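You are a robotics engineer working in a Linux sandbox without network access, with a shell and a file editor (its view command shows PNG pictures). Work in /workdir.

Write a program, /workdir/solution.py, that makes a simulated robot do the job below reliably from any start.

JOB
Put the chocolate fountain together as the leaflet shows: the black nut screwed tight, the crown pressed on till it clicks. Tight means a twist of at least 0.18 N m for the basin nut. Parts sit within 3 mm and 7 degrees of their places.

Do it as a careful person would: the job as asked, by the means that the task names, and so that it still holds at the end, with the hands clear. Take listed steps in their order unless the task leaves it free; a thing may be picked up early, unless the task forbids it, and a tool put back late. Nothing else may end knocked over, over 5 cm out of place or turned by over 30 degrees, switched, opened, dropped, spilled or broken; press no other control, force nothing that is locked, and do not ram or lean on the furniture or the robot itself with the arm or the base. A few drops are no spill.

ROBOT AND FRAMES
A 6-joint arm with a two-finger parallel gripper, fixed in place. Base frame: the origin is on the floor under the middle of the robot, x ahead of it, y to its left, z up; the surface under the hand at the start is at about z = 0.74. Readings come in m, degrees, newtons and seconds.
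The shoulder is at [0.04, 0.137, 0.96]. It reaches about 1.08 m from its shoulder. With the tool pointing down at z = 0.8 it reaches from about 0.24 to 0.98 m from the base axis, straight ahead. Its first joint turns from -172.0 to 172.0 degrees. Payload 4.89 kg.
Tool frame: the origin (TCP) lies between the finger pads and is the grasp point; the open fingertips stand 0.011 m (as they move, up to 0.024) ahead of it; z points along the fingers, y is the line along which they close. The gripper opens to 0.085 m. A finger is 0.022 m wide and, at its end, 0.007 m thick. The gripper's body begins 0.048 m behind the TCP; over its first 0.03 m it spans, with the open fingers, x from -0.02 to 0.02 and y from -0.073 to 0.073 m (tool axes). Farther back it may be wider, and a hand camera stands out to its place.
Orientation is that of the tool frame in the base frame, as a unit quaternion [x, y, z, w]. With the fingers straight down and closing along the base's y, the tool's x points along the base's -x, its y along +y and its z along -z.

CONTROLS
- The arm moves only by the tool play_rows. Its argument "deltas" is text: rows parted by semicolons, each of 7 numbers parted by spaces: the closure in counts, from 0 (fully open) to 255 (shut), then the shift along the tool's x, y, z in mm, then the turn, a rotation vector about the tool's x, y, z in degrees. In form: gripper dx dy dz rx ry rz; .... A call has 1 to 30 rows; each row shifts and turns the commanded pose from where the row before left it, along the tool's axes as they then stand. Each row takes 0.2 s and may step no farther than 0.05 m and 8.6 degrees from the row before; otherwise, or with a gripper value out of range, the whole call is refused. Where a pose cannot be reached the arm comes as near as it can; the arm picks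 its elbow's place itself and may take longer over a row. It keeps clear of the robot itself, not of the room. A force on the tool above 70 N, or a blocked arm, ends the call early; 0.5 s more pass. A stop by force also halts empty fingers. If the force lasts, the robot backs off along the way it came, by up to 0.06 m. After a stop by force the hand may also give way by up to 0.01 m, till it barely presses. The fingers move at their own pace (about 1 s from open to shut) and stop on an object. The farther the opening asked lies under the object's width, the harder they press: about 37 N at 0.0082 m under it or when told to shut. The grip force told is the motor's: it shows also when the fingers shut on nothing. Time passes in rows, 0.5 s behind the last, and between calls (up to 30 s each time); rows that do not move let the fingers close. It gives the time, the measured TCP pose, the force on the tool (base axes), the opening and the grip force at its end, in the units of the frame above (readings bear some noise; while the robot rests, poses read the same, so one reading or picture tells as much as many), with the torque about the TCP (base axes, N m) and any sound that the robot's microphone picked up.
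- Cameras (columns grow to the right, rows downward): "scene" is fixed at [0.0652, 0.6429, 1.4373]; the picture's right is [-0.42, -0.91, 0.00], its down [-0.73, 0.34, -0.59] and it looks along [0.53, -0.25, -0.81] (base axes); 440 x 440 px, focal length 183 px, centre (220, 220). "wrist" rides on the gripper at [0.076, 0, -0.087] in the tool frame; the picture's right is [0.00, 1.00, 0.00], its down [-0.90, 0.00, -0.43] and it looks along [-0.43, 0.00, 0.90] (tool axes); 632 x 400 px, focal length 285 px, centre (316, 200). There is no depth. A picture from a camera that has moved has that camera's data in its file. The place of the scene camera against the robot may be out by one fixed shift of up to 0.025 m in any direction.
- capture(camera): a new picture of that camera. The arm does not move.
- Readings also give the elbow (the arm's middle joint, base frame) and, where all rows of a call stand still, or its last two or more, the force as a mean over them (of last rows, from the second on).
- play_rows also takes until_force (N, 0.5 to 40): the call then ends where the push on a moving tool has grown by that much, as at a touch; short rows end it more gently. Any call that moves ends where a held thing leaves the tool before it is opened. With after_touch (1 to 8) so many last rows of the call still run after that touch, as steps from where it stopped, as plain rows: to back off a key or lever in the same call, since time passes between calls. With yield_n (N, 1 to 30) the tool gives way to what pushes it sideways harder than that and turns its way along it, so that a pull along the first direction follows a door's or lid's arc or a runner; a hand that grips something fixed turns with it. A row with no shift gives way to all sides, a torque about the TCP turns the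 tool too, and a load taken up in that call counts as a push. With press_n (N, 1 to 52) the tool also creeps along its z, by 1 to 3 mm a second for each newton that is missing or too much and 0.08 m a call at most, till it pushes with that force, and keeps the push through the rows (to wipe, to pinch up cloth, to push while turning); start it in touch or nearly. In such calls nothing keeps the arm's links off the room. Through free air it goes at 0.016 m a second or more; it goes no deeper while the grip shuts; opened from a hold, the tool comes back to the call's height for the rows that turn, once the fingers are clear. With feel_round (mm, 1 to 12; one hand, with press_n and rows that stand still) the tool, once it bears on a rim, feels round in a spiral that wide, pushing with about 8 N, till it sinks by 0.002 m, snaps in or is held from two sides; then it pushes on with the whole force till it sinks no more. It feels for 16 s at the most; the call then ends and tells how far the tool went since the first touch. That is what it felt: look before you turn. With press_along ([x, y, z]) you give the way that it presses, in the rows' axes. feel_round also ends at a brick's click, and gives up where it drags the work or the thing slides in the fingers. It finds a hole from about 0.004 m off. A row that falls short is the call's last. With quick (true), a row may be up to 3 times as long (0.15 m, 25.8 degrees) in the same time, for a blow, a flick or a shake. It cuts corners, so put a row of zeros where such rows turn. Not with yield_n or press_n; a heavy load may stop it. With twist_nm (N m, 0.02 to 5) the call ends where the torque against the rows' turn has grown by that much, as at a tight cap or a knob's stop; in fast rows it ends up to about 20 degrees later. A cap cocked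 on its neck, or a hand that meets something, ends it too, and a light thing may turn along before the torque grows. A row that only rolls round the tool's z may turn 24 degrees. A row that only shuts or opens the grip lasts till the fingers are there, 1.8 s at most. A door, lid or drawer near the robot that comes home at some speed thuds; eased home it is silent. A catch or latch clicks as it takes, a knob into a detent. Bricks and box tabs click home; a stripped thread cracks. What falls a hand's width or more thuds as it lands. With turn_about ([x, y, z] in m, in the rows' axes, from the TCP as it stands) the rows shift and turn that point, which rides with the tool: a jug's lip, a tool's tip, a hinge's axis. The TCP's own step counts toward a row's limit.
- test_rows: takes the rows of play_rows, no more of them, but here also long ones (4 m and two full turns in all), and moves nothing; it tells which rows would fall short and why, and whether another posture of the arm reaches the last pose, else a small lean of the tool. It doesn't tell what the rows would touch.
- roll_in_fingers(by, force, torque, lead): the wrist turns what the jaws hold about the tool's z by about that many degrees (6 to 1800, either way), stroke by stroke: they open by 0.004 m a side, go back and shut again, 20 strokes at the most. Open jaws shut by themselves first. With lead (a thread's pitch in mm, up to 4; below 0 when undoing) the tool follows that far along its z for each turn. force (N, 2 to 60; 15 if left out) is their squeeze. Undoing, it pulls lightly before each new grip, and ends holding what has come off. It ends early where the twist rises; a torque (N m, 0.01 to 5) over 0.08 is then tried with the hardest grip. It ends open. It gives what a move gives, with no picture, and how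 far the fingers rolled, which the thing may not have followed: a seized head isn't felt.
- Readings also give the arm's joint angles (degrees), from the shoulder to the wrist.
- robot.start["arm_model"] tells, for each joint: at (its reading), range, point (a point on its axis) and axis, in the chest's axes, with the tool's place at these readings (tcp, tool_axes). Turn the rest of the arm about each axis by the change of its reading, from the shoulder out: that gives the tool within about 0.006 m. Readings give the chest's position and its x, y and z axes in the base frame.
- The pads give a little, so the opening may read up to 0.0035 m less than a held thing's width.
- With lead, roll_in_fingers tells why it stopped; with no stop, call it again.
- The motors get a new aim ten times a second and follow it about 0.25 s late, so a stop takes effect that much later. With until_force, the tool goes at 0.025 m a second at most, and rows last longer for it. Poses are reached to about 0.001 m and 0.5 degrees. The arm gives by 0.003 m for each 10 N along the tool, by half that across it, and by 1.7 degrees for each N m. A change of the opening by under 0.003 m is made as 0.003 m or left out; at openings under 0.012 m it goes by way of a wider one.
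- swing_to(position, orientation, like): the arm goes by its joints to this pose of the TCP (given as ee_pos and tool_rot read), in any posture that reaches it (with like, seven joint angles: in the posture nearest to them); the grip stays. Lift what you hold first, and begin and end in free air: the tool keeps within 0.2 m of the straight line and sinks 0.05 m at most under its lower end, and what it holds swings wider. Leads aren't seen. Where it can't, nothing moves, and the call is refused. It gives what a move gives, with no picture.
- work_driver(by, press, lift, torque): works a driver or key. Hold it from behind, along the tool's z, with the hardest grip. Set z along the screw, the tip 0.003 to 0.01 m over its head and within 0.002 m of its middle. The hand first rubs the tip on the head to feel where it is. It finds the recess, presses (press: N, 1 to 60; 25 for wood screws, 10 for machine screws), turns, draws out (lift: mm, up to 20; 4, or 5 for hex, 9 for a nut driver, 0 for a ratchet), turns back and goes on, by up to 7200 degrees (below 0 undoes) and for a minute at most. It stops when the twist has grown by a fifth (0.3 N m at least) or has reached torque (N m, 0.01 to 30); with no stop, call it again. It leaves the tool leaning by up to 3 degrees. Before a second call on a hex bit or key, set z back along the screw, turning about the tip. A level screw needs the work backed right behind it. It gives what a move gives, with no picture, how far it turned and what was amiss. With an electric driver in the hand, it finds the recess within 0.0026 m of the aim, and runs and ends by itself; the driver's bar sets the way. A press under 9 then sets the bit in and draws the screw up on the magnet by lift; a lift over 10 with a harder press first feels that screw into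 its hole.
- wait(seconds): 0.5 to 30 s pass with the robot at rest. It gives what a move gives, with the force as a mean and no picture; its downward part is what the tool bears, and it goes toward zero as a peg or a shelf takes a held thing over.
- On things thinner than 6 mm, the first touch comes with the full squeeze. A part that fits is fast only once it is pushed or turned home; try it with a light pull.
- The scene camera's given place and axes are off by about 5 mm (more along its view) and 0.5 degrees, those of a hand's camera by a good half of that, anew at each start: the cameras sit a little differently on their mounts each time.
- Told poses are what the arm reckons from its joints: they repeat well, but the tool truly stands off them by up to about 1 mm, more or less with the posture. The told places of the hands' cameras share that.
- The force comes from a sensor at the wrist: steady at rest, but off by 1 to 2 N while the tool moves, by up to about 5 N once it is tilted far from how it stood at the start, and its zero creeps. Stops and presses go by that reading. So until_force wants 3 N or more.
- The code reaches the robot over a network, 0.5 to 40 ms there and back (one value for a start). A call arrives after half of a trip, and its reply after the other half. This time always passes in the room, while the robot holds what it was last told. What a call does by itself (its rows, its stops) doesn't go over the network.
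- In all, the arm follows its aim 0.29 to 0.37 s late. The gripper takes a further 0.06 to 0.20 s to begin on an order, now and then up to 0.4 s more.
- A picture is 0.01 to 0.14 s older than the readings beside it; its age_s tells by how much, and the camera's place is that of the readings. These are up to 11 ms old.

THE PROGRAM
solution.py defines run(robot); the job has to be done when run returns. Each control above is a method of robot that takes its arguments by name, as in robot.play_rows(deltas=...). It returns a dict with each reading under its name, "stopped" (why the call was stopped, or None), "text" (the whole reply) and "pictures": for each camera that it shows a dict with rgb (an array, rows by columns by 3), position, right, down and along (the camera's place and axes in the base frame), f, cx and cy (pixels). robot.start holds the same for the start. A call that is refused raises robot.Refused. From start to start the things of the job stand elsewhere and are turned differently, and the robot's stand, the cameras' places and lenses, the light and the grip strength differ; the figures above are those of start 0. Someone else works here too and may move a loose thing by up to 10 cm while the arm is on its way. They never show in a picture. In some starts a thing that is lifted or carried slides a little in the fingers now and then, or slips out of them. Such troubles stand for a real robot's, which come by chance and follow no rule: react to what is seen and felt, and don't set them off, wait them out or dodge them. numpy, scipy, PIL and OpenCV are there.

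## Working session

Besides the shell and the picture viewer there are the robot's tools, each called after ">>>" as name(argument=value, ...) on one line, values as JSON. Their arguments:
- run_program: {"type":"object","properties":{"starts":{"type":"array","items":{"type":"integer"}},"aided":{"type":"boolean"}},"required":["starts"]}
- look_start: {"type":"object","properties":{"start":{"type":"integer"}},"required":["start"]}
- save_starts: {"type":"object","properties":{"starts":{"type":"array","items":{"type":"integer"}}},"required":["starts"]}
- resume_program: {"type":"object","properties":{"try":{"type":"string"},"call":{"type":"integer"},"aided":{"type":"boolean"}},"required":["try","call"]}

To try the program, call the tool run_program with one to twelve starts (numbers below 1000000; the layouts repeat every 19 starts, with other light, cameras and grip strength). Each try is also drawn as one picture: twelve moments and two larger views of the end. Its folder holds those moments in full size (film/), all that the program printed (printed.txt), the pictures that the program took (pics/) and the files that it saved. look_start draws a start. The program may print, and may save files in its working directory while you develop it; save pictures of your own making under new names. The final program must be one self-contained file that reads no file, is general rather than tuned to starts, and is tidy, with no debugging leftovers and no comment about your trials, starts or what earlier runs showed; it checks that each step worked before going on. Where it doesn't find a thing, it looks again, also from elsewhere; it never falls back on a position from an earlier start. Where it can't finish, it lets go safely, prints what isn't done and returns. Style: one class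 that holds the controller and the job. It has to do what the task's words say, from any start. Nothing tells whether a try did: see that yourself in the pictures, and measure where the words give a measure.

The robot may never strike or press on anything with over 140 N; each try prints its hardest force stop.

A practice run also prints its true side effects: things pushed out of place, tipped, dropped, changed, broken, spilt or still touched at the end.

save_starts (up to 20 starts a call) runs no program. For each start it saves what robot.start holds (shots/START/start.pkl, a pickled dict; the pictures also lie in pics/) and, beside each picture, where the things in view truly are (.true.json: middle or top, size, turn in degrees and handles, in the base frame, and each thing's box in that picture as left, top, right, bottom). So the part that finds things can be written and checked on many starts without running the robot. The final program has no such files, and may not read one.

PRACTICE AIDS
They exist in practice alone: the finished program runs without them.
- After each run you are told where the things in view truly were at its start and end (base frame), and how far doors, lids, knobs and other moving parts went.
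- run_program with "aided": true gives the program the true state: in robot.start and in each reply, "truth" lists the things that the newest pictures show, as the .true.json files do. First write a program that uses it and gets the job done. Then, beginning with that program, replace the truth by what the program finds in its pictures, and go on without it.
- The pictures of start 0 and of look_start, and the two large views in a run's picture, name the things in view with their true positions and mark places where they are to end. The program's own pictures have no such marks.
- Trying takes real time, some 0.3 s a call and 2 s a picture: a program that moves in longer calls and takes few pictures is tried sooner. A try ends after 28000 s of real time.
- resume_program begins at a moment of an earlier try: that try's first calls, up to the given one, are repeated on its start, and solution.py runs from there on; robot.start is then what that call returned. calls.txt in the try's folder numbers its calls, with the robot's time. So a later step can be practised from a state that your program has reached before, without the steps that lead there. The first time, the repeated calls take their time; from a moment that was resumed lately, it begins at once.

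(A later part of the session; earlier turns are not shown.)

View /tmp/m1005.png

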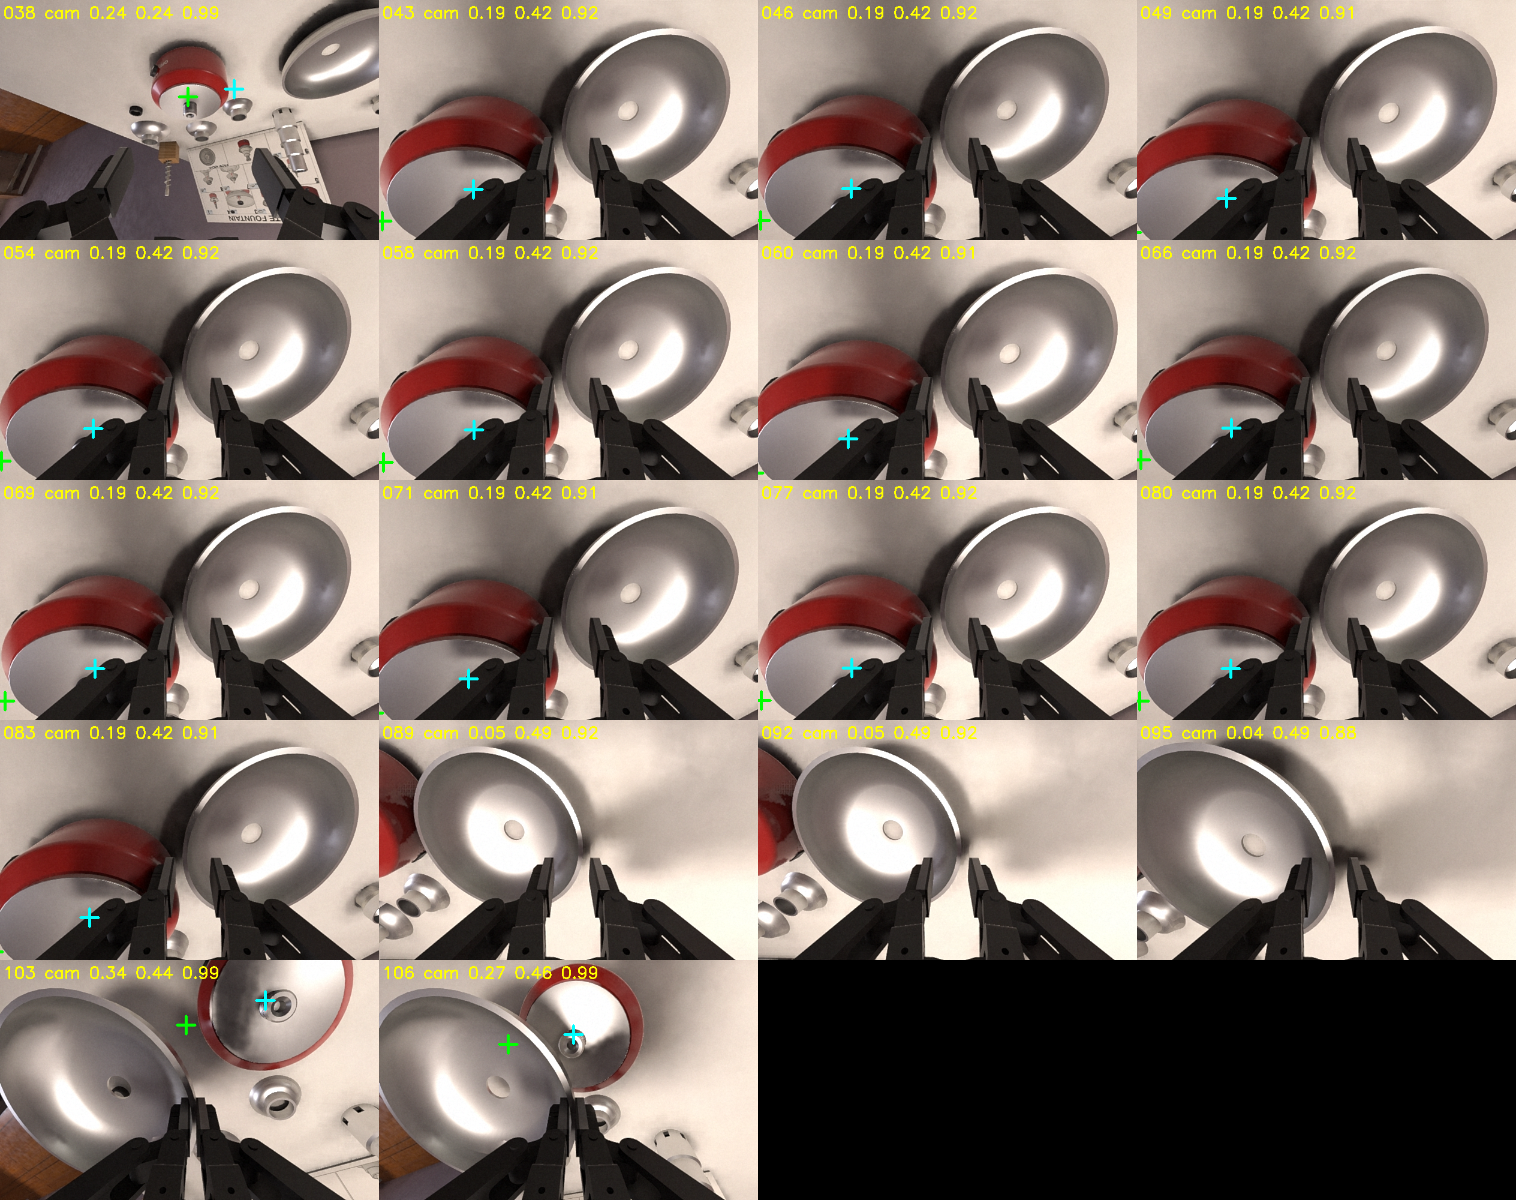

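```bash
cd /workdir; ls src dev; cat dev/make.sh; sed -n 1,520p solution.py
```

```text
dev:
cal.pkl
cal13.pkl
collect.py
crop.py
debug.py
drops.py
e1.py
ex1.py
ex2.py
ex3.py
ex4.py
ex5.py
ex6.py
ex7.py
ex8.py
feas.py
fit.py
fit1.py
fit2.py
fit3.py
helix.py
helix2.py
job_truth.py
layouts.pkl
layouts.py
layouts_literal.py
leaf.py
leaf0.png
leaf1.png
leaf2.png
leaf3.png
leaf4.png
leafall.py
lg.sh
lib.py
m.png
m1.png
m19.png
m2.png
m24.png
m31.png
make.sh
mont.py
mounts.pkl
o1.txt
o2.txt
o_base_b.png
o_base_c.png
o_base_d.png
o_basin_a.png
o_basin_b.png
o_basin_c.png
o_crown_b.png
o_crown_c.png
o_crown_d.png
o_large_a.png
o_large_b.png
o_large_c.png
o_medium_b.png
o_medium_c.png
o_medium_d.png
o_small_a.png
o_small_b.png
o_small_c.png
o_tower_a.png
o_tower_b.png
o_tower_c.png
odd.py
off.py
ov
ovs.py
scenes0.png
scenes1.png
seats.py
shape.py
sheet.py
short.sh
show.py
slides.py
slips.py
sub.py
t1.py
t10.py
t11.py
t12.py
t13.py
t14.py
t15.py
t16.py
t16b.py
t17.py
t18.py
t19.py
t2.py
t20.py
t21.py
t22.py
t3.py
t30.py
t31.py
t32.py
t33.py
t34.py
t35.py
t36.py
t4.py
t5.py
t6.py
t7.py
t8.py
t9.py
vis.py
wrists.png

src:
a_geometry.py
b_vision.py
c_head.py
c_plan.py
d_look.py
e_job.py
cd /workdir; cat src/*.py > solution.py; [ "$1" = clean ] || cat dev/debug.py >> solution.py; [ "$1" = drops ] && cat dev/drops.py >> solution.py; python3 -m py_compile solution.py && wc -l solution.py
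"""Puts the chocolate fountain together: basin, nut, tower, auger, three tiers, crown.

All parts are bodies of revolution. Their outlines serve both to find them in the wrist camera's
pictures and to keep the arm clear of them. Lengths are in m unless they stand beside MM.
"""
import math
from collections import namedtuple
from functools import lru_cache
from itertools import islice

import cv2
import numpy as np
from scipy import ndimage, optimize
from scipy.spatial.transform import Rotation

MM = 1e-3
UP = np.array([0.0, 0.0, 1.0])
FINGERS_DOWN = np.diag([1.0, -1.0, -1.0])
FULL_OPENING = 0.085
TABLE = 0.74

# Half sections as (radius, height above the foot), in mm.
OUTLINES = {
    'base': [(0, 0), (70, 0), (69.5, 55), (56, 72), (54, 74.5), (12, 75), (12, 95), (10.5, 97.3), (7.3, 97.3),
             (4.3, 94), (4.3, 79), (0, 79)],
    'knob': [(60, 10), (79, 10), (79, 45), (60, 45)],
    'basin': [(12.8, 0), (52, 0), (68, 11), (78, 24), (82, 34), (84.4, 43.3), (80.3, 43.3), (78, 34), (74, 24),
              (65, 13), (50, 3.3), (12.8, 3.3)],
    'nut': [(12.6, 0), (16.5, 0), (16.8, 11), (16, 13), (12.6, 13)],
    'tower': [(21.5, 0), (24.5, 0), (24.5, 52), (21.5, 55), (21.5, 88), (18.5, 91), (18.5, 121), (15.5, 124),
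              (15.5, 156.5), (12.6, 157.3), (12.6, 20), (21.5, 16)],
    'auger': [(0, 0), (4.1, 0), (4.1, 26), (5.1, 28), (5.1, 33), (11.3, 33), (11.3, 150), (5.1, 150), (5.1, 156),
              (6.5, 159.5), (6.5, 177.3), (0, 177.3)],
    'shaft': [(0, 0), (4.1, 0), (4.1, 26), (5.1, 28), (5.1, 156), (6.5, 159.5), (6.5, 177.3), (0, 177.3)],
    'stand': [(0, 0), (45, 0), (45, 66), (0, 66)],
    'large tier': [(61, 0), (64, 0), (55, 10), (42, 19), (26, 26), (25.2, 42), (22.1, 42), (22.1, 23.5), (41, 16),
                   (53, 8)],
    'medium tier': [(47, 0), (50, 0), (43, 9), (34, 16), (23, 21), (22.2, 37), (19.1, 37), (19.1, 18.4), (33, 13),
                    (41, 7)],
    'small tier': [(35, 0), (38, 0), (33, 8), (27, 14), (20, 17.5), (19.2, 33.4), (16.1, 33.4), (16.1, 15), (26, 11),
                   (31, 6)],
    'crown': [(16, 0), (19.3, 0), (19.3, 10), (28, 19), (28, 32.2), (26.1, 32.2), (26, 21), (18.4, 13.2), (9.4, 13.2),
              (9.4, 10.5), (16, 10.5)],
}

# width: across the grip; tips: the fingertips' height above the part's foot; seat: the foot's height
# above the table when the part is in place; entry: the same when it first meets the fountain;
# rests: the tilts, in degrees, at which it can come to rest on the table.
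Step = namedtuple('Step', 'width tips seat entry rests')
STEPS = {
    'basin': Step(7 * MM, 27 * MM, 75 * MM, 97 * MM, (0, 180)),
    'nut': Step(34 * MM, 2 * MM, 84 * MM, 97 * MM, (0, 90)),
    'tower': Step(31 * MM, 126 * MM, 78 * MM, 97 * MM, (0, 95)),
    'auger': Step(13 * MM, 160 * MM, 79 * MM, 236 * MM, (90,)),
    'large tier': Step(50 * MM, 27.5 * MM, 108 * MM, 257 * MM, (0, 133, 180)),
    'medium tier': Step(44 * MM, 23 * MM, 149 * MM, 257 * MM, (0, 127, 180)),
    'small tier': Step(38 * MM, 19.5 * MM, 186 * MM, 257 * MM, (0, 119, 180)),
    'crown': Step(56 * MM, 7 * MM, 225.5 * MM, 257 * MM, (0, 67, 180)),
}
# The sections by which a long part can be picked up from the table, as (width, tips), in mm.
SECTIONS = {
    'tower': [(31, 128), (37, 95), (43, 60), (49, 25)],
    'auger': [(13, 160), (22, 120), (22, 95), (22, 70)],
}
NUT_HOME, NUT_PITCH, NUT_TWIST = 78 * MM, 2, 0.24
AUGER_FOOT = 6 * MM
STAND_WIDTH, STAND_HEIGHT = 64 * MM, 66 * MM
BOARD_WIDTH, BOARD_LENGTH, BOARD_LEAN = 0.42, 0.305, math.radians(30)

# A body's frame has its origin in the middle of its foot and its z along its axis.
Body = namedtuple('Body', 'name pose')
Grasp = namedtuple('Grasp', 'pose width cost')
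Arm = namedtuple('Arm', 'shoulder upper fore offset wrist hand limits')


# ---------------------------------------------------------------- poses

def unit(v):
    return v / np.maximum(np.linalg.norm(v, axis=-1, keepdims=True), 1e-12)


def wrap(angle):
    return (angle + np.pi) % (2 * np.pi) - np.pi


def grid(*ranges):
    """All combinations of the values, one to a row."""
    return np.stack(np.meshgrid(*map(np.atleast_1d, ranges), indexing='ij'), -1).reshape(-1, len(ranges))


def level(angle):
    """The level unit vector with this heading."""
    angle = np.asarray(angle, float)
    return np.stack([np.cos(angle), np.sin(angle), np.zeros_like(angle)], -1)


def turn(rotvec):
    return Rotation.from_rotvec(rotvec).as_matrix()


def pose_of(position=(0, 0, 0), axes=np.eye(3)):
    position, axes = np.asarray(position, float), np.asarray(axes, float)
    pose = np.zeros(np.broadcast_shapes(position.shape[:-1], axes.shape[:-2]) + (4, 4))
    pose[..., :3, :3], pose[..., :3, 3], pose[..., 3, 3] = axes, position, 1
    return pose


def shifted(pose, by):
    return pose_of(pose[..., :3, 3] + by, pose[..., :3, :3])


def carried(pose, points):
    return points @ np.swapaxes(pose[..., :3, :3], -1, -2) + pose[..., None, :3, 3]


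def swing(source, target):
    """The rotation vector of the shortest turn from one direction to another."""
    normal = np.cross(source, target)
    return unit(normal) * math.atan2(np.linalg.norm(normal), source @ target)


def nudge(twist):
    """The pose for a small shift and turn."""
    twist = np.asarray(twist, float)
    return pose_of(twist[..., :3], turn(twist[..., 3:]))


def spins(count):
    """Poses that turn about z in so many even steps."""
    return pose_of(axes=turn(np.arange(count)[:, None] * 2 * np.pi / count * UP))


def foot_of(body):
    return body.pose[:3, 3]


def moved(body, by):
    return Body(body.name, by @ body.pose)


def tilt_of(body):
    return math.degrees(math.acos(np.clip(body.pose[2, 2], -1, 1)))


def is_lying(body):
    return 25 < tilt_of(body) < 155


# ---------------------------------------------------------------- shapes

FIELD_CELL, FIELD_BORDER = 0.25 * MM, 40 * MM


@lru_cache(None)
def size_of(name):
    """Greatest radius and height."""
    return tuple(np.max(OUTLINES[name], axis=0) * MM)


@lru_cache(None)
def distance_field(name):
    radius, height = size_of(name)
    solid = np.zeros((int((height + 2 * FIELD_BORDER) / FIELD_CELL), int((radius + FIELD_BORDER) / FIELD_CELL)),
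                     np.uint8)
    corners = (np.array(OUTLINES[name]) * MM + [0, FIELD_BORDER]) / FIELD_CELL
    cv2.fillPoly(solid, [np.round(corners).astype(np.int32)], 1)
    outside, inside = (cv2.distanceTransform(mask, cv2.DIST_L2, 5) for mask in (1 - solid, solid))
    return (outside - inside) * FIELD_CELL


def on_axis(body, height):
    return foot_of(body) + height * body.pose[:3, 2]


def middle_of(body):
    return on_axis(body, size_of(body.name)[1] / 2)


def apart(a, b):
    """The level distance between two bodies' middles."""
    return math.hypot(*(middle_of(a) - middle_of(b))[:2])


def astray(a, b):
    """How far the ends of a body's axis lie apart in two of its poses."""
    return max(np.linalg.norm(on_axis(a, height) - on_axis(b, height)) for height in (0, size_of(a.name)[1]))


def bottom_of(body):
    radius, height = np.array(OUTLINES[body.name]).T * MM
    return foot_of(body)[2] + (height * body.pose[2, 2] - radius * math.hypot(*body.pose[:2, 2])).min()


def at_rest(name, rotvec, spot):
    """The part, turned so, with its middle over the spot and its lowest point at the spot's height."""
    part = Body(name, pose_of(axes=turn(rotvec)))
    return moved(part, pose_of(spot - np.r_[middle_of(part)[:2], bottom_of(part)]))


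def distance_to(body, points):
    """Signed distance from the points to the body's surface."""
    offset = points - foot_of(body)
    if body.name == 'leaflet':
        return distance_to_board(offset @ body.pose[:3, :3])
    if body.name == 'wall':
        return -offset @ body.pose[:3, 1]
    if body.name == 'stand':
        half = np.array([STAND_WIDTH, STAND_WIDTH, STAND_HEIGHT]) / 2
        gaps = np.abs(offset @ body.pose[:3, :3] - half * UP) - half
        return np.linalg.norm(np.maximum(gaps, 0), axis=-1) + np.minimum(gaps.max(-1), 0)
    field = distance_field(body.name)
    height = offset @ body.pose[:3, 2]
    column = np.sqrt(np.maximum(np.einsum('...i,...i', offset, offset) - height ** 2, 0)) / FIELD_CELL
    row = (height + FIELD_BORDER) / FIELD_CELL
    near_row, near_column = np.clip(row, 0, field.shape[0] - 1), np.minimum(column, field.shape[1] - 1)
    beyond = np.hypot(row - near_row, column - near_column) * FIELD_CELL
    return field[(near_row + 0.5).astype(int), (near_column + 0.5).astype(int)] + 0.7 * beyond


def distance_to_board(points):
    """The leaflet's board leans back from its foot line; the room under it counts as taken."""
    side, back, height = np.moveaxis(points, -1, 0)
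    gaps = np.array([np.max([height * math.sin(BOARD_LEAN) - back * math.cos(BOARD_LEAN), back - 0.2,
                             height - BOARD_LENGTH * math.cos(BOARD_LEAN)], axis=0), np.abs(side) - BOARD_WIDTH / 2])
    return np.hypot(*np.maximum(gaps, 0)) + np.minimum(gaps.max(0), 0)


def along_polygon(corners, spacing):
    corners = np.asarray(corners, float)
    return np.concatenate([np.linspace(a, b, int(np.linalg.norm(b - a) / spacing) + 1, endpoint=False)
                           for a, b in zip(corners, np.roll(corners, -1, axis=0))])


@lru_cache(None)
def skin_of(name):
    """Points on the outside of a part, in its own frame."""
    hull = cv2.convexHull(np.array(OUTLINES[name] + [(0, 0)], np.float32))[:, 0]
    section = along_polygon(hull, 30) * MM
    angles = np.linspace(0, 2 * np.pi, 24 if size_of(name)[0] > 0.03 else 8, endpoint=False)
    return (section[:, None, :1] * level(angles) + section[:, None, 1:] * UP).reshape(-1, 3)


# ---------------------------------------------------------------- hand and arm

def fingertip(opening):
    """How far the fingertips stand ahead of the TCP."""
    return math.sqrt(0.0575 ** 2 - (opening / 2 - 0.0055) ** 2) - 0.033


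def finger_slabs(opening):
    """One finger's links as (half thickness, outline in the tool's y and z), in mm; the pad comes first."""
    y, z = opening / 2 / MM, fingertip(opening) / MM
    return [(11, [(y, z), (y + 7.5, z), (y + 10, z - 22), (y + 10, z - 38), (y, z - 38)]),
            (14, [(y + 2, z - 34), (y + 12, z - 22), (y + 32, z - 46), (y + 32, z - 56), (y + 2, z - 50)]),
            (20, [(0, -50), (y + 1, z - 40), (y + 14, z - 42), (y + 32, z - 50), (73, -68), (73, -92), (0, -95)])]


@lru_cache(None)
def hand_points(opening):
    """Points on the hand in the tool frame, and which of them belong to the fingers' ends."""
    points, ends = [], []
    for index, (half, outline) in enumerate(finger_slabs(opening)):
        edge = [(x, side * y, z) for y, z in along_polygon(outline, 13) for side in (-1, 1) for x in (-half, 0, half)]
        points += edge
        ends += [index < 2] * len(edge)
    camera = [(x, y, z) for x, z in along_polygon([(54, -80), (92, -80), (102, -100), (90, -130), (40, -130)], 16)
              for y in (-25, -8, 8, 25)]
    housing = [(40 * math.cos(a), 40 * math.sin(a), z) for a in np.arange(16) * np.pi / 8 for z in (-76, -95, -115)]
    points += camera + housing
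    ends += [False] * len(camera + housing)
    return np.array(points) * MM, np.array(ends)


def read_arm(start):
    model = start['arm_model']
    point, axis = np.array(model['point']), np.array(model['axis'])

    def across(vector, normal):
        return np.linalg.norm(vector - normal * (vector @ normal))

    limits = np.array(model['range'])[[0, 1, 3, 4, 5, 6]] + [[5, -5], [5, -5], [12, -12], [8, -42], [0, 0], [8, -8]]
    limits[4] = 25, 146
    return Arm(np.array(start['chest position']) + point[0], across(point[3] - point[1], axis[1]),
               across(point[4] - point[3], axis[1]), (point[5] - point[0]) @ axis[1],
               across(point[6] - point[5], axis[6]), (np.array(model['tcp']) - point[5]) @ axis[6],
               np.radians(limits))


LINK_RADIUS = 0.052
# Angles of the first joint, and the least ones of the second that keep the upper arm off the robot's own body.
BODY_LIMIT = np.radians([[18, 28, 40, 64, 120, 122], [-70, -24, -17, -15, 4, 120]])


def solve_arm(arm, poses):
    """Joint angles (nan out of reach) for tool poses, elbow up, and the centres of balls that cover the links."""
    x, y, z = (poses[..., :3, i] for i in range(3))
    wrist = poses[..., :3, 3] - arm.hand * z - arm.shoulder
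    with np.errstate(invalid='ignore'):
        pan = np.arctan2(wrist[..., 1], wrist[..., 0]) - np.arcsin(arm.offset / np.hypot(wrist[..., 0], wrist[..., 1]))
        out, left = level(pan), level(pan + np.pi / 2)
        pitch = np.arctan2((z * out).sum(-1), -z[..., 2])
        link = out * np.cos(pitch)[..., None] + UP * np.sin(pitch)[..., None]
        bend = wrist - arm.wrist * link
        reach, rise = (bend * out).sum(-1), bend[..., 2]
        elbow = np.arccos((reach ** 2 + rise ** 2 - arm.upper ** 2 - arm.fore ** 2) / (2 * arm.upper * arm.fore))
    lift = np.arctan2(reach, rise) - np.arctan2(arm.fore * np.sin(elbow), arm.upper + arm.fore * np.cos(elbow))
    joints = np.stack([pan, lift, elbow, lift + elbow + pitch, np.arccos(np.clip((z * left).sum(-1), -1, 1)),
                       np.arctan2((y * link).sum(-1), -(x * link).sum(-1))], -1)
    knee = arm.upper * (out * np.sin(lift)[..., None] + UP * np.cos(lift)[..., None])
    chain = [(knee, bend - arm.offset * left, 9), (bend - arm.offset * left, bend + 0.015 * left, 5),
             (bend - 0.015 * link, wrist + 0.015 * link, 4), (wrist - 0.015 * z, wrist + (arm.hand - 0.15) * z, 4)]
    balls = np.stack([a + (b - a) * t for a, b, count in chain for t in np.linspace(0, 1, count)], -2)
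    return joints, balls + arm.shoulder


def polar_state(arm, pose):
    """A pose as radius and bearing round the arm's axis, height, the hand's heading and its lean."""
    offset = pose[:3, 3] - arm.shoulder
    bearing = math.atan2(offset[1], offset[0])
    lean = swing(-UP, pose[:3, 2])
    ahead = turn(-lean) @ pose[:3, 0]
    heading = math.atan2(ahead[1], ahead[0])
    joints = np.nan_to_num(solve_arm(arm, pose)[0])
    by_joints = wrap(joints[0] - bearing) - joints[5]
    relative = by_joints + wrap(heading - bearing - np.pi - by_joints)
    return np.array([math.hypot(*offset[:2]), bearing, pose[2, 3], relative, *(turn(-heading * UP) @ lean)[:2]])


def polar_poses(arm, states):
    radius, bearing, height, relative = states[:, :4].T
    position = arm.shoulder * [1, 1, 0] + radius[:, None] * level(bearing) + height[:, None] * UP
    lean = np.column_stack([states[:, 4:], np.zeros(len(states))])
    return pose_of(position, turn((bearing + np.pi + relative)[:, None] * UP) @ turn(lean) @ FINGERS_DOWN)


def span(a, b):
    """About how far the hand's points travel between two polar states."""
    change = b - a
    return max(np.linalg.norm(change[:3] * [1, max(a[0], b[0]), 1]),
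               0.2 * (abs(change[3] + change[1]) + np.linalg.norm(change[4:])))


def grasps_for(name, tight=False):
    """The ways to hold a part, with the tool's pose in its frame: the usual ones, or those for a `tight` spot."""
    step = STEPS[name]

    def leaning(lean, tips, aside=None, depth=0, width=step.width):
        """The hand leans about its closing line; the part's axis crosses the pads `depth` behind their ends."""
        axes, tip = turn([0, math.radians(lean), 0]) @ FINGERS_DOWN, fingertip(width)
        position = -axes @ [np.clip(lean / 45, -1, 1) * 7 * MM if aside is None else aside, 0, tip - depth]
        position[2] = tips - (axes @ [np.sign(lean) * 11 * MM, 0, tip])[2]
        return Grasp(pose_of(position, axes), width, abs(lean) / (45 if lean > 0 else 30))

    if name == 'basin':
        poses = [pose_of([0, side * 78.5 * MM, step.tips], turn([-side * math.radians(9), 0, 0]) @ FINGERS_DOWN)
                 for side in (-1, 1)]
        return [Grasp(pose @ pose_of(-fingertip(step.width) * UP), step.width, 0) for pose in poses]
    if not tight:
        grasps = [leaning(lean, step.tips) for lean in (0, 10, 20, 30, 38, 45, 52, 60, -10, -20, -30, -45, -62)]
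    elif name in SECTIONS:
        grasps = [leaning(lean, tips * MM, 0, 6 * MM, width * MM)
                  for width, tips in SECTIONS[name] for lean in (50, 70, 90, -50, -70, -90)]
    else:
        grasps = [leaning(lean, size_of(name)[1] - 10 * MM, aside * MM)
                  for lean, aside in grid(np.arange(-70, 71, 7), [-8, 0, 8])]
    if name == 'crown':
        upside_down = pose_of(size_of(name)[1] * UP, FINGERS_DOWN)
        grasps += [Grasp(upside_down @ leaning(lean, 1.5 * MM).pose, step.width, (180 - abs(lean)) / 10)
                   for lean in (-70, -62, -52, 52, -40, 40)]
    return grasps


# ---------------------------------------------------------------- edges in pictures

# The edges that show, in mm: rings as (radius, height), upright walls as (radius, bottom, top).
RINGS = {
    'base': [(69.5, 55), (54.1, 74.5), (10.5, 97.3), (7.3, 97.3)],
    'basin': [(84.4, 43.3), (80.3, 43.3), (12.8, 3.4)],
    'nut': [(16.3, 0), (12.6, 0), (15.9, 13.1), (12.6, 13.1)],
    'tower': [(24.5, 0), (24.5, 52), (21.5, 55), (21.5, 88), (18.5, 91), (18.5, 121), (15.5, 124), (15.4, 156.5),
              (12.6, 157.3)],
    'auger': [(6.2, 177.3), (3, 0)],
    'stand': [(13, 66)],
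    'large tier': [(64, 0.3), (26.2, 26), (25.2, 42), (22.1, 42), (22.2, 23.5)],
    'medium tier': [(49.9, 0.1), (23.2, 21.1), (22.2, 37.1), (19.1, 37.1), (19.2, 18.4)],
    'small tier': [(37.9, 0.4), (20.1, 17.5), (19.2, 33.4), (16.1, 33.4), (16.1, 15.1)],
    'crown': [(19.3, 0), (16, 0), (28, 19.2), (27.9, 32.2), (26.1, 32.2), (18.4, 13.3), (9.4, 13.2)],
}
WALLS = {
    'base': [(69.8, 8, 55), (12, 78, 95)],
    'nut': [(16.8, 0, 13)],
    'tower': [(24.5, 0, 52), (21.5, 55, 88), (18.5, 91, 121), (15.5, 124, 157)],
    'auger': [(6.5, 159.5, 177), (4.1, 1, 26), (5.1, 28, 156)],
    'large tier': [(25.2, 27, 42)],
    'medium tier': [(22.2, 22, 37)],
    'small tier': [(19.2, 18.5, 33)],
    'crown': [(19.3, 0, 10), (28, 19, 32)],
}
FLIGHT_RADIUS, FLIGHT_PITCH, FLIGHT_THICKNESS, FLIGHT_SPAN = 11.3, 16.3, 1.5, (34, 149)

# slopes: the brightness gradients; ridges: thin edges by their doubled direction.
View = namedtuple('View', 'camera tool opening focal centre rgb slopes ridges')
Fit = namedtuple('Fit', 'share count bodies')


def told_camera(picture):
    axes = np.column_stack([picture['right'], picture['down'], picture['along']])
    return pose_of(picture['position'], Rotation.from_matrix(axes).as_matrix())


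def make_view(picture, tool, opening, mount):
    light = np.log(picture['rgb'].astype(np.float32) + 12)
    dx, dy = (ndimage.gaussian_filter(light, (0.8, 0.8, 0), order=order) for order in ((0, 1, 0), (1, 0, 0)))
    doubled = ((dx + 1j * dy) ** 2).mean(-1)
    strength, angle = np.sqrt(np.abs(doubled)), np.angle(doubled) / 2
    rows, columns = np.indices(strength.shape, np.float32)
    near, far = ([cv2.remap(strength, columns + d * np.cos(angle), rows + d * np.sin(angle), cv2.INTER_LINEAR)
                  for d in (-reach, reach)] for reach in (1, 3))
    sharp = np.maximum(strength - np.minimum(*far), 0) * (strength >= np.maximum(*near))
    ridges = np.exp(2j * angle) * sharp ** 4 / (sharp ** 4 + (0.008 + 1.5 * np.median(strength)) ** 4)
    return View(tool @ mount, tool, opening, picture['f'],
                np.array([picture['cx'], picture['cy']]) - 0.5, picture['rgb'], np.dstack([dx, dy]),
                np.dstack([ridges.real, ridges.imag]).astype(np.float32))


def project(view, points):
    local = (points - view.camera[:3, 3]) @ view.camera[:3, :3]
    return local[..., :2] / np.maximum(local[..., 2:], 1e-4) * view.focal + view.centre


def project_edges(view, points, tangents):
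    """The pixels of points on edges, and the edges' normals in the picture."""
    pixels = project(view, points)
    return pixels, unit(project(view, points + 1e-4 * tangents) - pixels) @ [[0, -1], [1, 0]]


def sample(image, pixels):
    """The image's values at the pixels; zero outside it."""
    flat = np.clip(pixels, -10, 10000).reshape(-1, 2).astype(np.float32)
    padded = np.pad(flat, ((0, -len(flat) % 512 or 512), (0, 0))).reshape(-1, 512, 2)
    values = cv2.remap(image, padded, None, cv2.INTER_LINEAR).reshape(-1, *image.shape[2:])
    return values[:len(flat)].reshape(pixels.shape[:-1] + image.shape[2:])


def free_pixels(view):
    """One where the fingers aren't in the way."""
    y, z = view.opening / 2 / MM, fingertip(view.opening) / MM
    links = [[(y, z - 3), (y + 7.5, z - 3), (y + 7.5, z - 45), (y, z - 45)],
             [(y + 4, z - 15), (y + 11, z - 15), (y + 12, z - 50), (y + 12, z - 75), (y + 3, z - 75)],
             [(y + 10, z - 51), (y + 27, z - 44), (70, -52), (70, -70), (y + 10, -70)]]
    mask = np.zeros(view.rgb.shape[:2], np.uint8)
    mask[4:-14, 4:-4] = 1
    for outline in links:
        for side in (-1, 1):
            corners = np.array([(x, side * y, z) for y, z in outline for x in (-11, 11)]) * MM
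            hull = cv2.convexHull(np.round(project(view, carried(view.tool, corners))).astype(np.int32))
            cv2.fillConvexPoly(mask, hull, 0)
            cv2.polylines(mask, [hull], True, 0, 4)
    return mask


def edges_of(body, view, spacing):
    """Points on the body's edges as the view has them, `spacing` pixels apart, and the edges' directions."""
    eye = (view.camera[:3, 3] - foot_of(body)) @ body.pose[:3, :3] / MM
    lines, points, tangents = [], [], []

    def count(length, middle):
        return int(length * view.focal / spacing / max(np.linalg.norm(eye - middle), 80)) + 3

    for radius, height in RINGS.get(body.name, ()):
        angles = np.linspace(0, 2 * np.pi, count(2 * np.pi * radius, height * UP) + 5, endpoint=False)
        points.append(radius * level(angles) + height * UP)
        tangents.append(level(angles + np.pi / 2))
    for radius, bottom, top in WALLS.get(body.name, ()):
        if math.hypot(*eye[:2]) > 1.2 * radius:
            for side in (-1, 1):
                out = radius * level(math.atan2(eye[1], eye[0]) + side * math.acos(radius / math.hypot(*eye[:2])))
                lines.append((out + bottom * UP, out + top * UP))
    if body.name == 'flights':
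        heights = np.linspace(*FLIGHT_SPAN, count(300, 100 * UP))
        angles = 2 * np.pi * heights / FLIGHT_PITCH
        for side in (-0.5, 0.5):
            points.append(FLIGHT_RADIUS * level(angles) + (heights[:, None] + side * FLIGHT_THICKNESS) * UP)
            tangents.append(unit(2 * np.pi * FLIGHT_RADIUS * level(angles + np.pi / 2) + FLIGHT_PITCH * UP))
    if body.name == 'stand':
        low = np.array([(-1, -1, 0), (1, -1, 0), (1, 1, 0), (-1, 1, 0)]) * STAND_WIDTH / 2 / MM
        high = low + STAND_HEIGHT / MM * UP
        lines += [*zip(high, np.roll(high, 1, axis=0)), *zip(low, np.roll(low, 1, axis=0)), *zip(low, high)]
    if body.name == 'leaflet':
        across = np.array([BOARD_WIDTH / 2, 0, 0])
        top = BOARD_LENGTH * np.array([0, math.sin(BOARD_LEAN), math.cos(BOARD_LEAN)])
        corners = np.array([-across, across, across + top, top - across]) / MM
        lines += zip(corners, np.roll(corners, 1, axis=0))
    for a, b in lines:
        middle = (a + b) / 2
        run = np.linspace(a, b, count(np.linalg.norm(np.cross(b - a, unit(eye - middle))), middle))[1:-1]
        points.append(run)
        tangents.append(np.broadcast_to(unit(b - a), run.shape))
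    return carried(body.pose, np.concatenate(points) * MM), np.concatenate(tangents) @ body.pose[:3, :3].T


def in_sight(points, eye, bodies, margin=-0.6 * MM):
    """Which points no body hides from the eye, by marching along their rays. A lying auger is seen into."""
    clear = np.ones(len(points), bool)
    rays, lengths = unit(eye - points), np.linalg.norm(eye - points, axis=1)
    for body in bodies:
        body = Body('shaft', body.pose) if body.name == 'auger' and is_lying(body) else body
        live, gone = np.flatnonzero(clear), np.full(clear.sum(), 1.2 * MM)
        while len(live):
            gap = distance_to(body, points[live] + gone[:, None] * rays[live])
            clear[live[gap < margin]] = False
            gone += np.maximum(gap, 1.2 * MM + 0.01 * gone)
            going = (gap >= margin) & (gone < lengths[live])
            live, gone = live[going], gone[going]
    return clear


def visible_edges(view, bodies, others=(), spacing=4):
    """The bodies' edge points that the view shows, with their pixels and the edges' normals in the picture."""
    free, found = free_pixels(view), []
```

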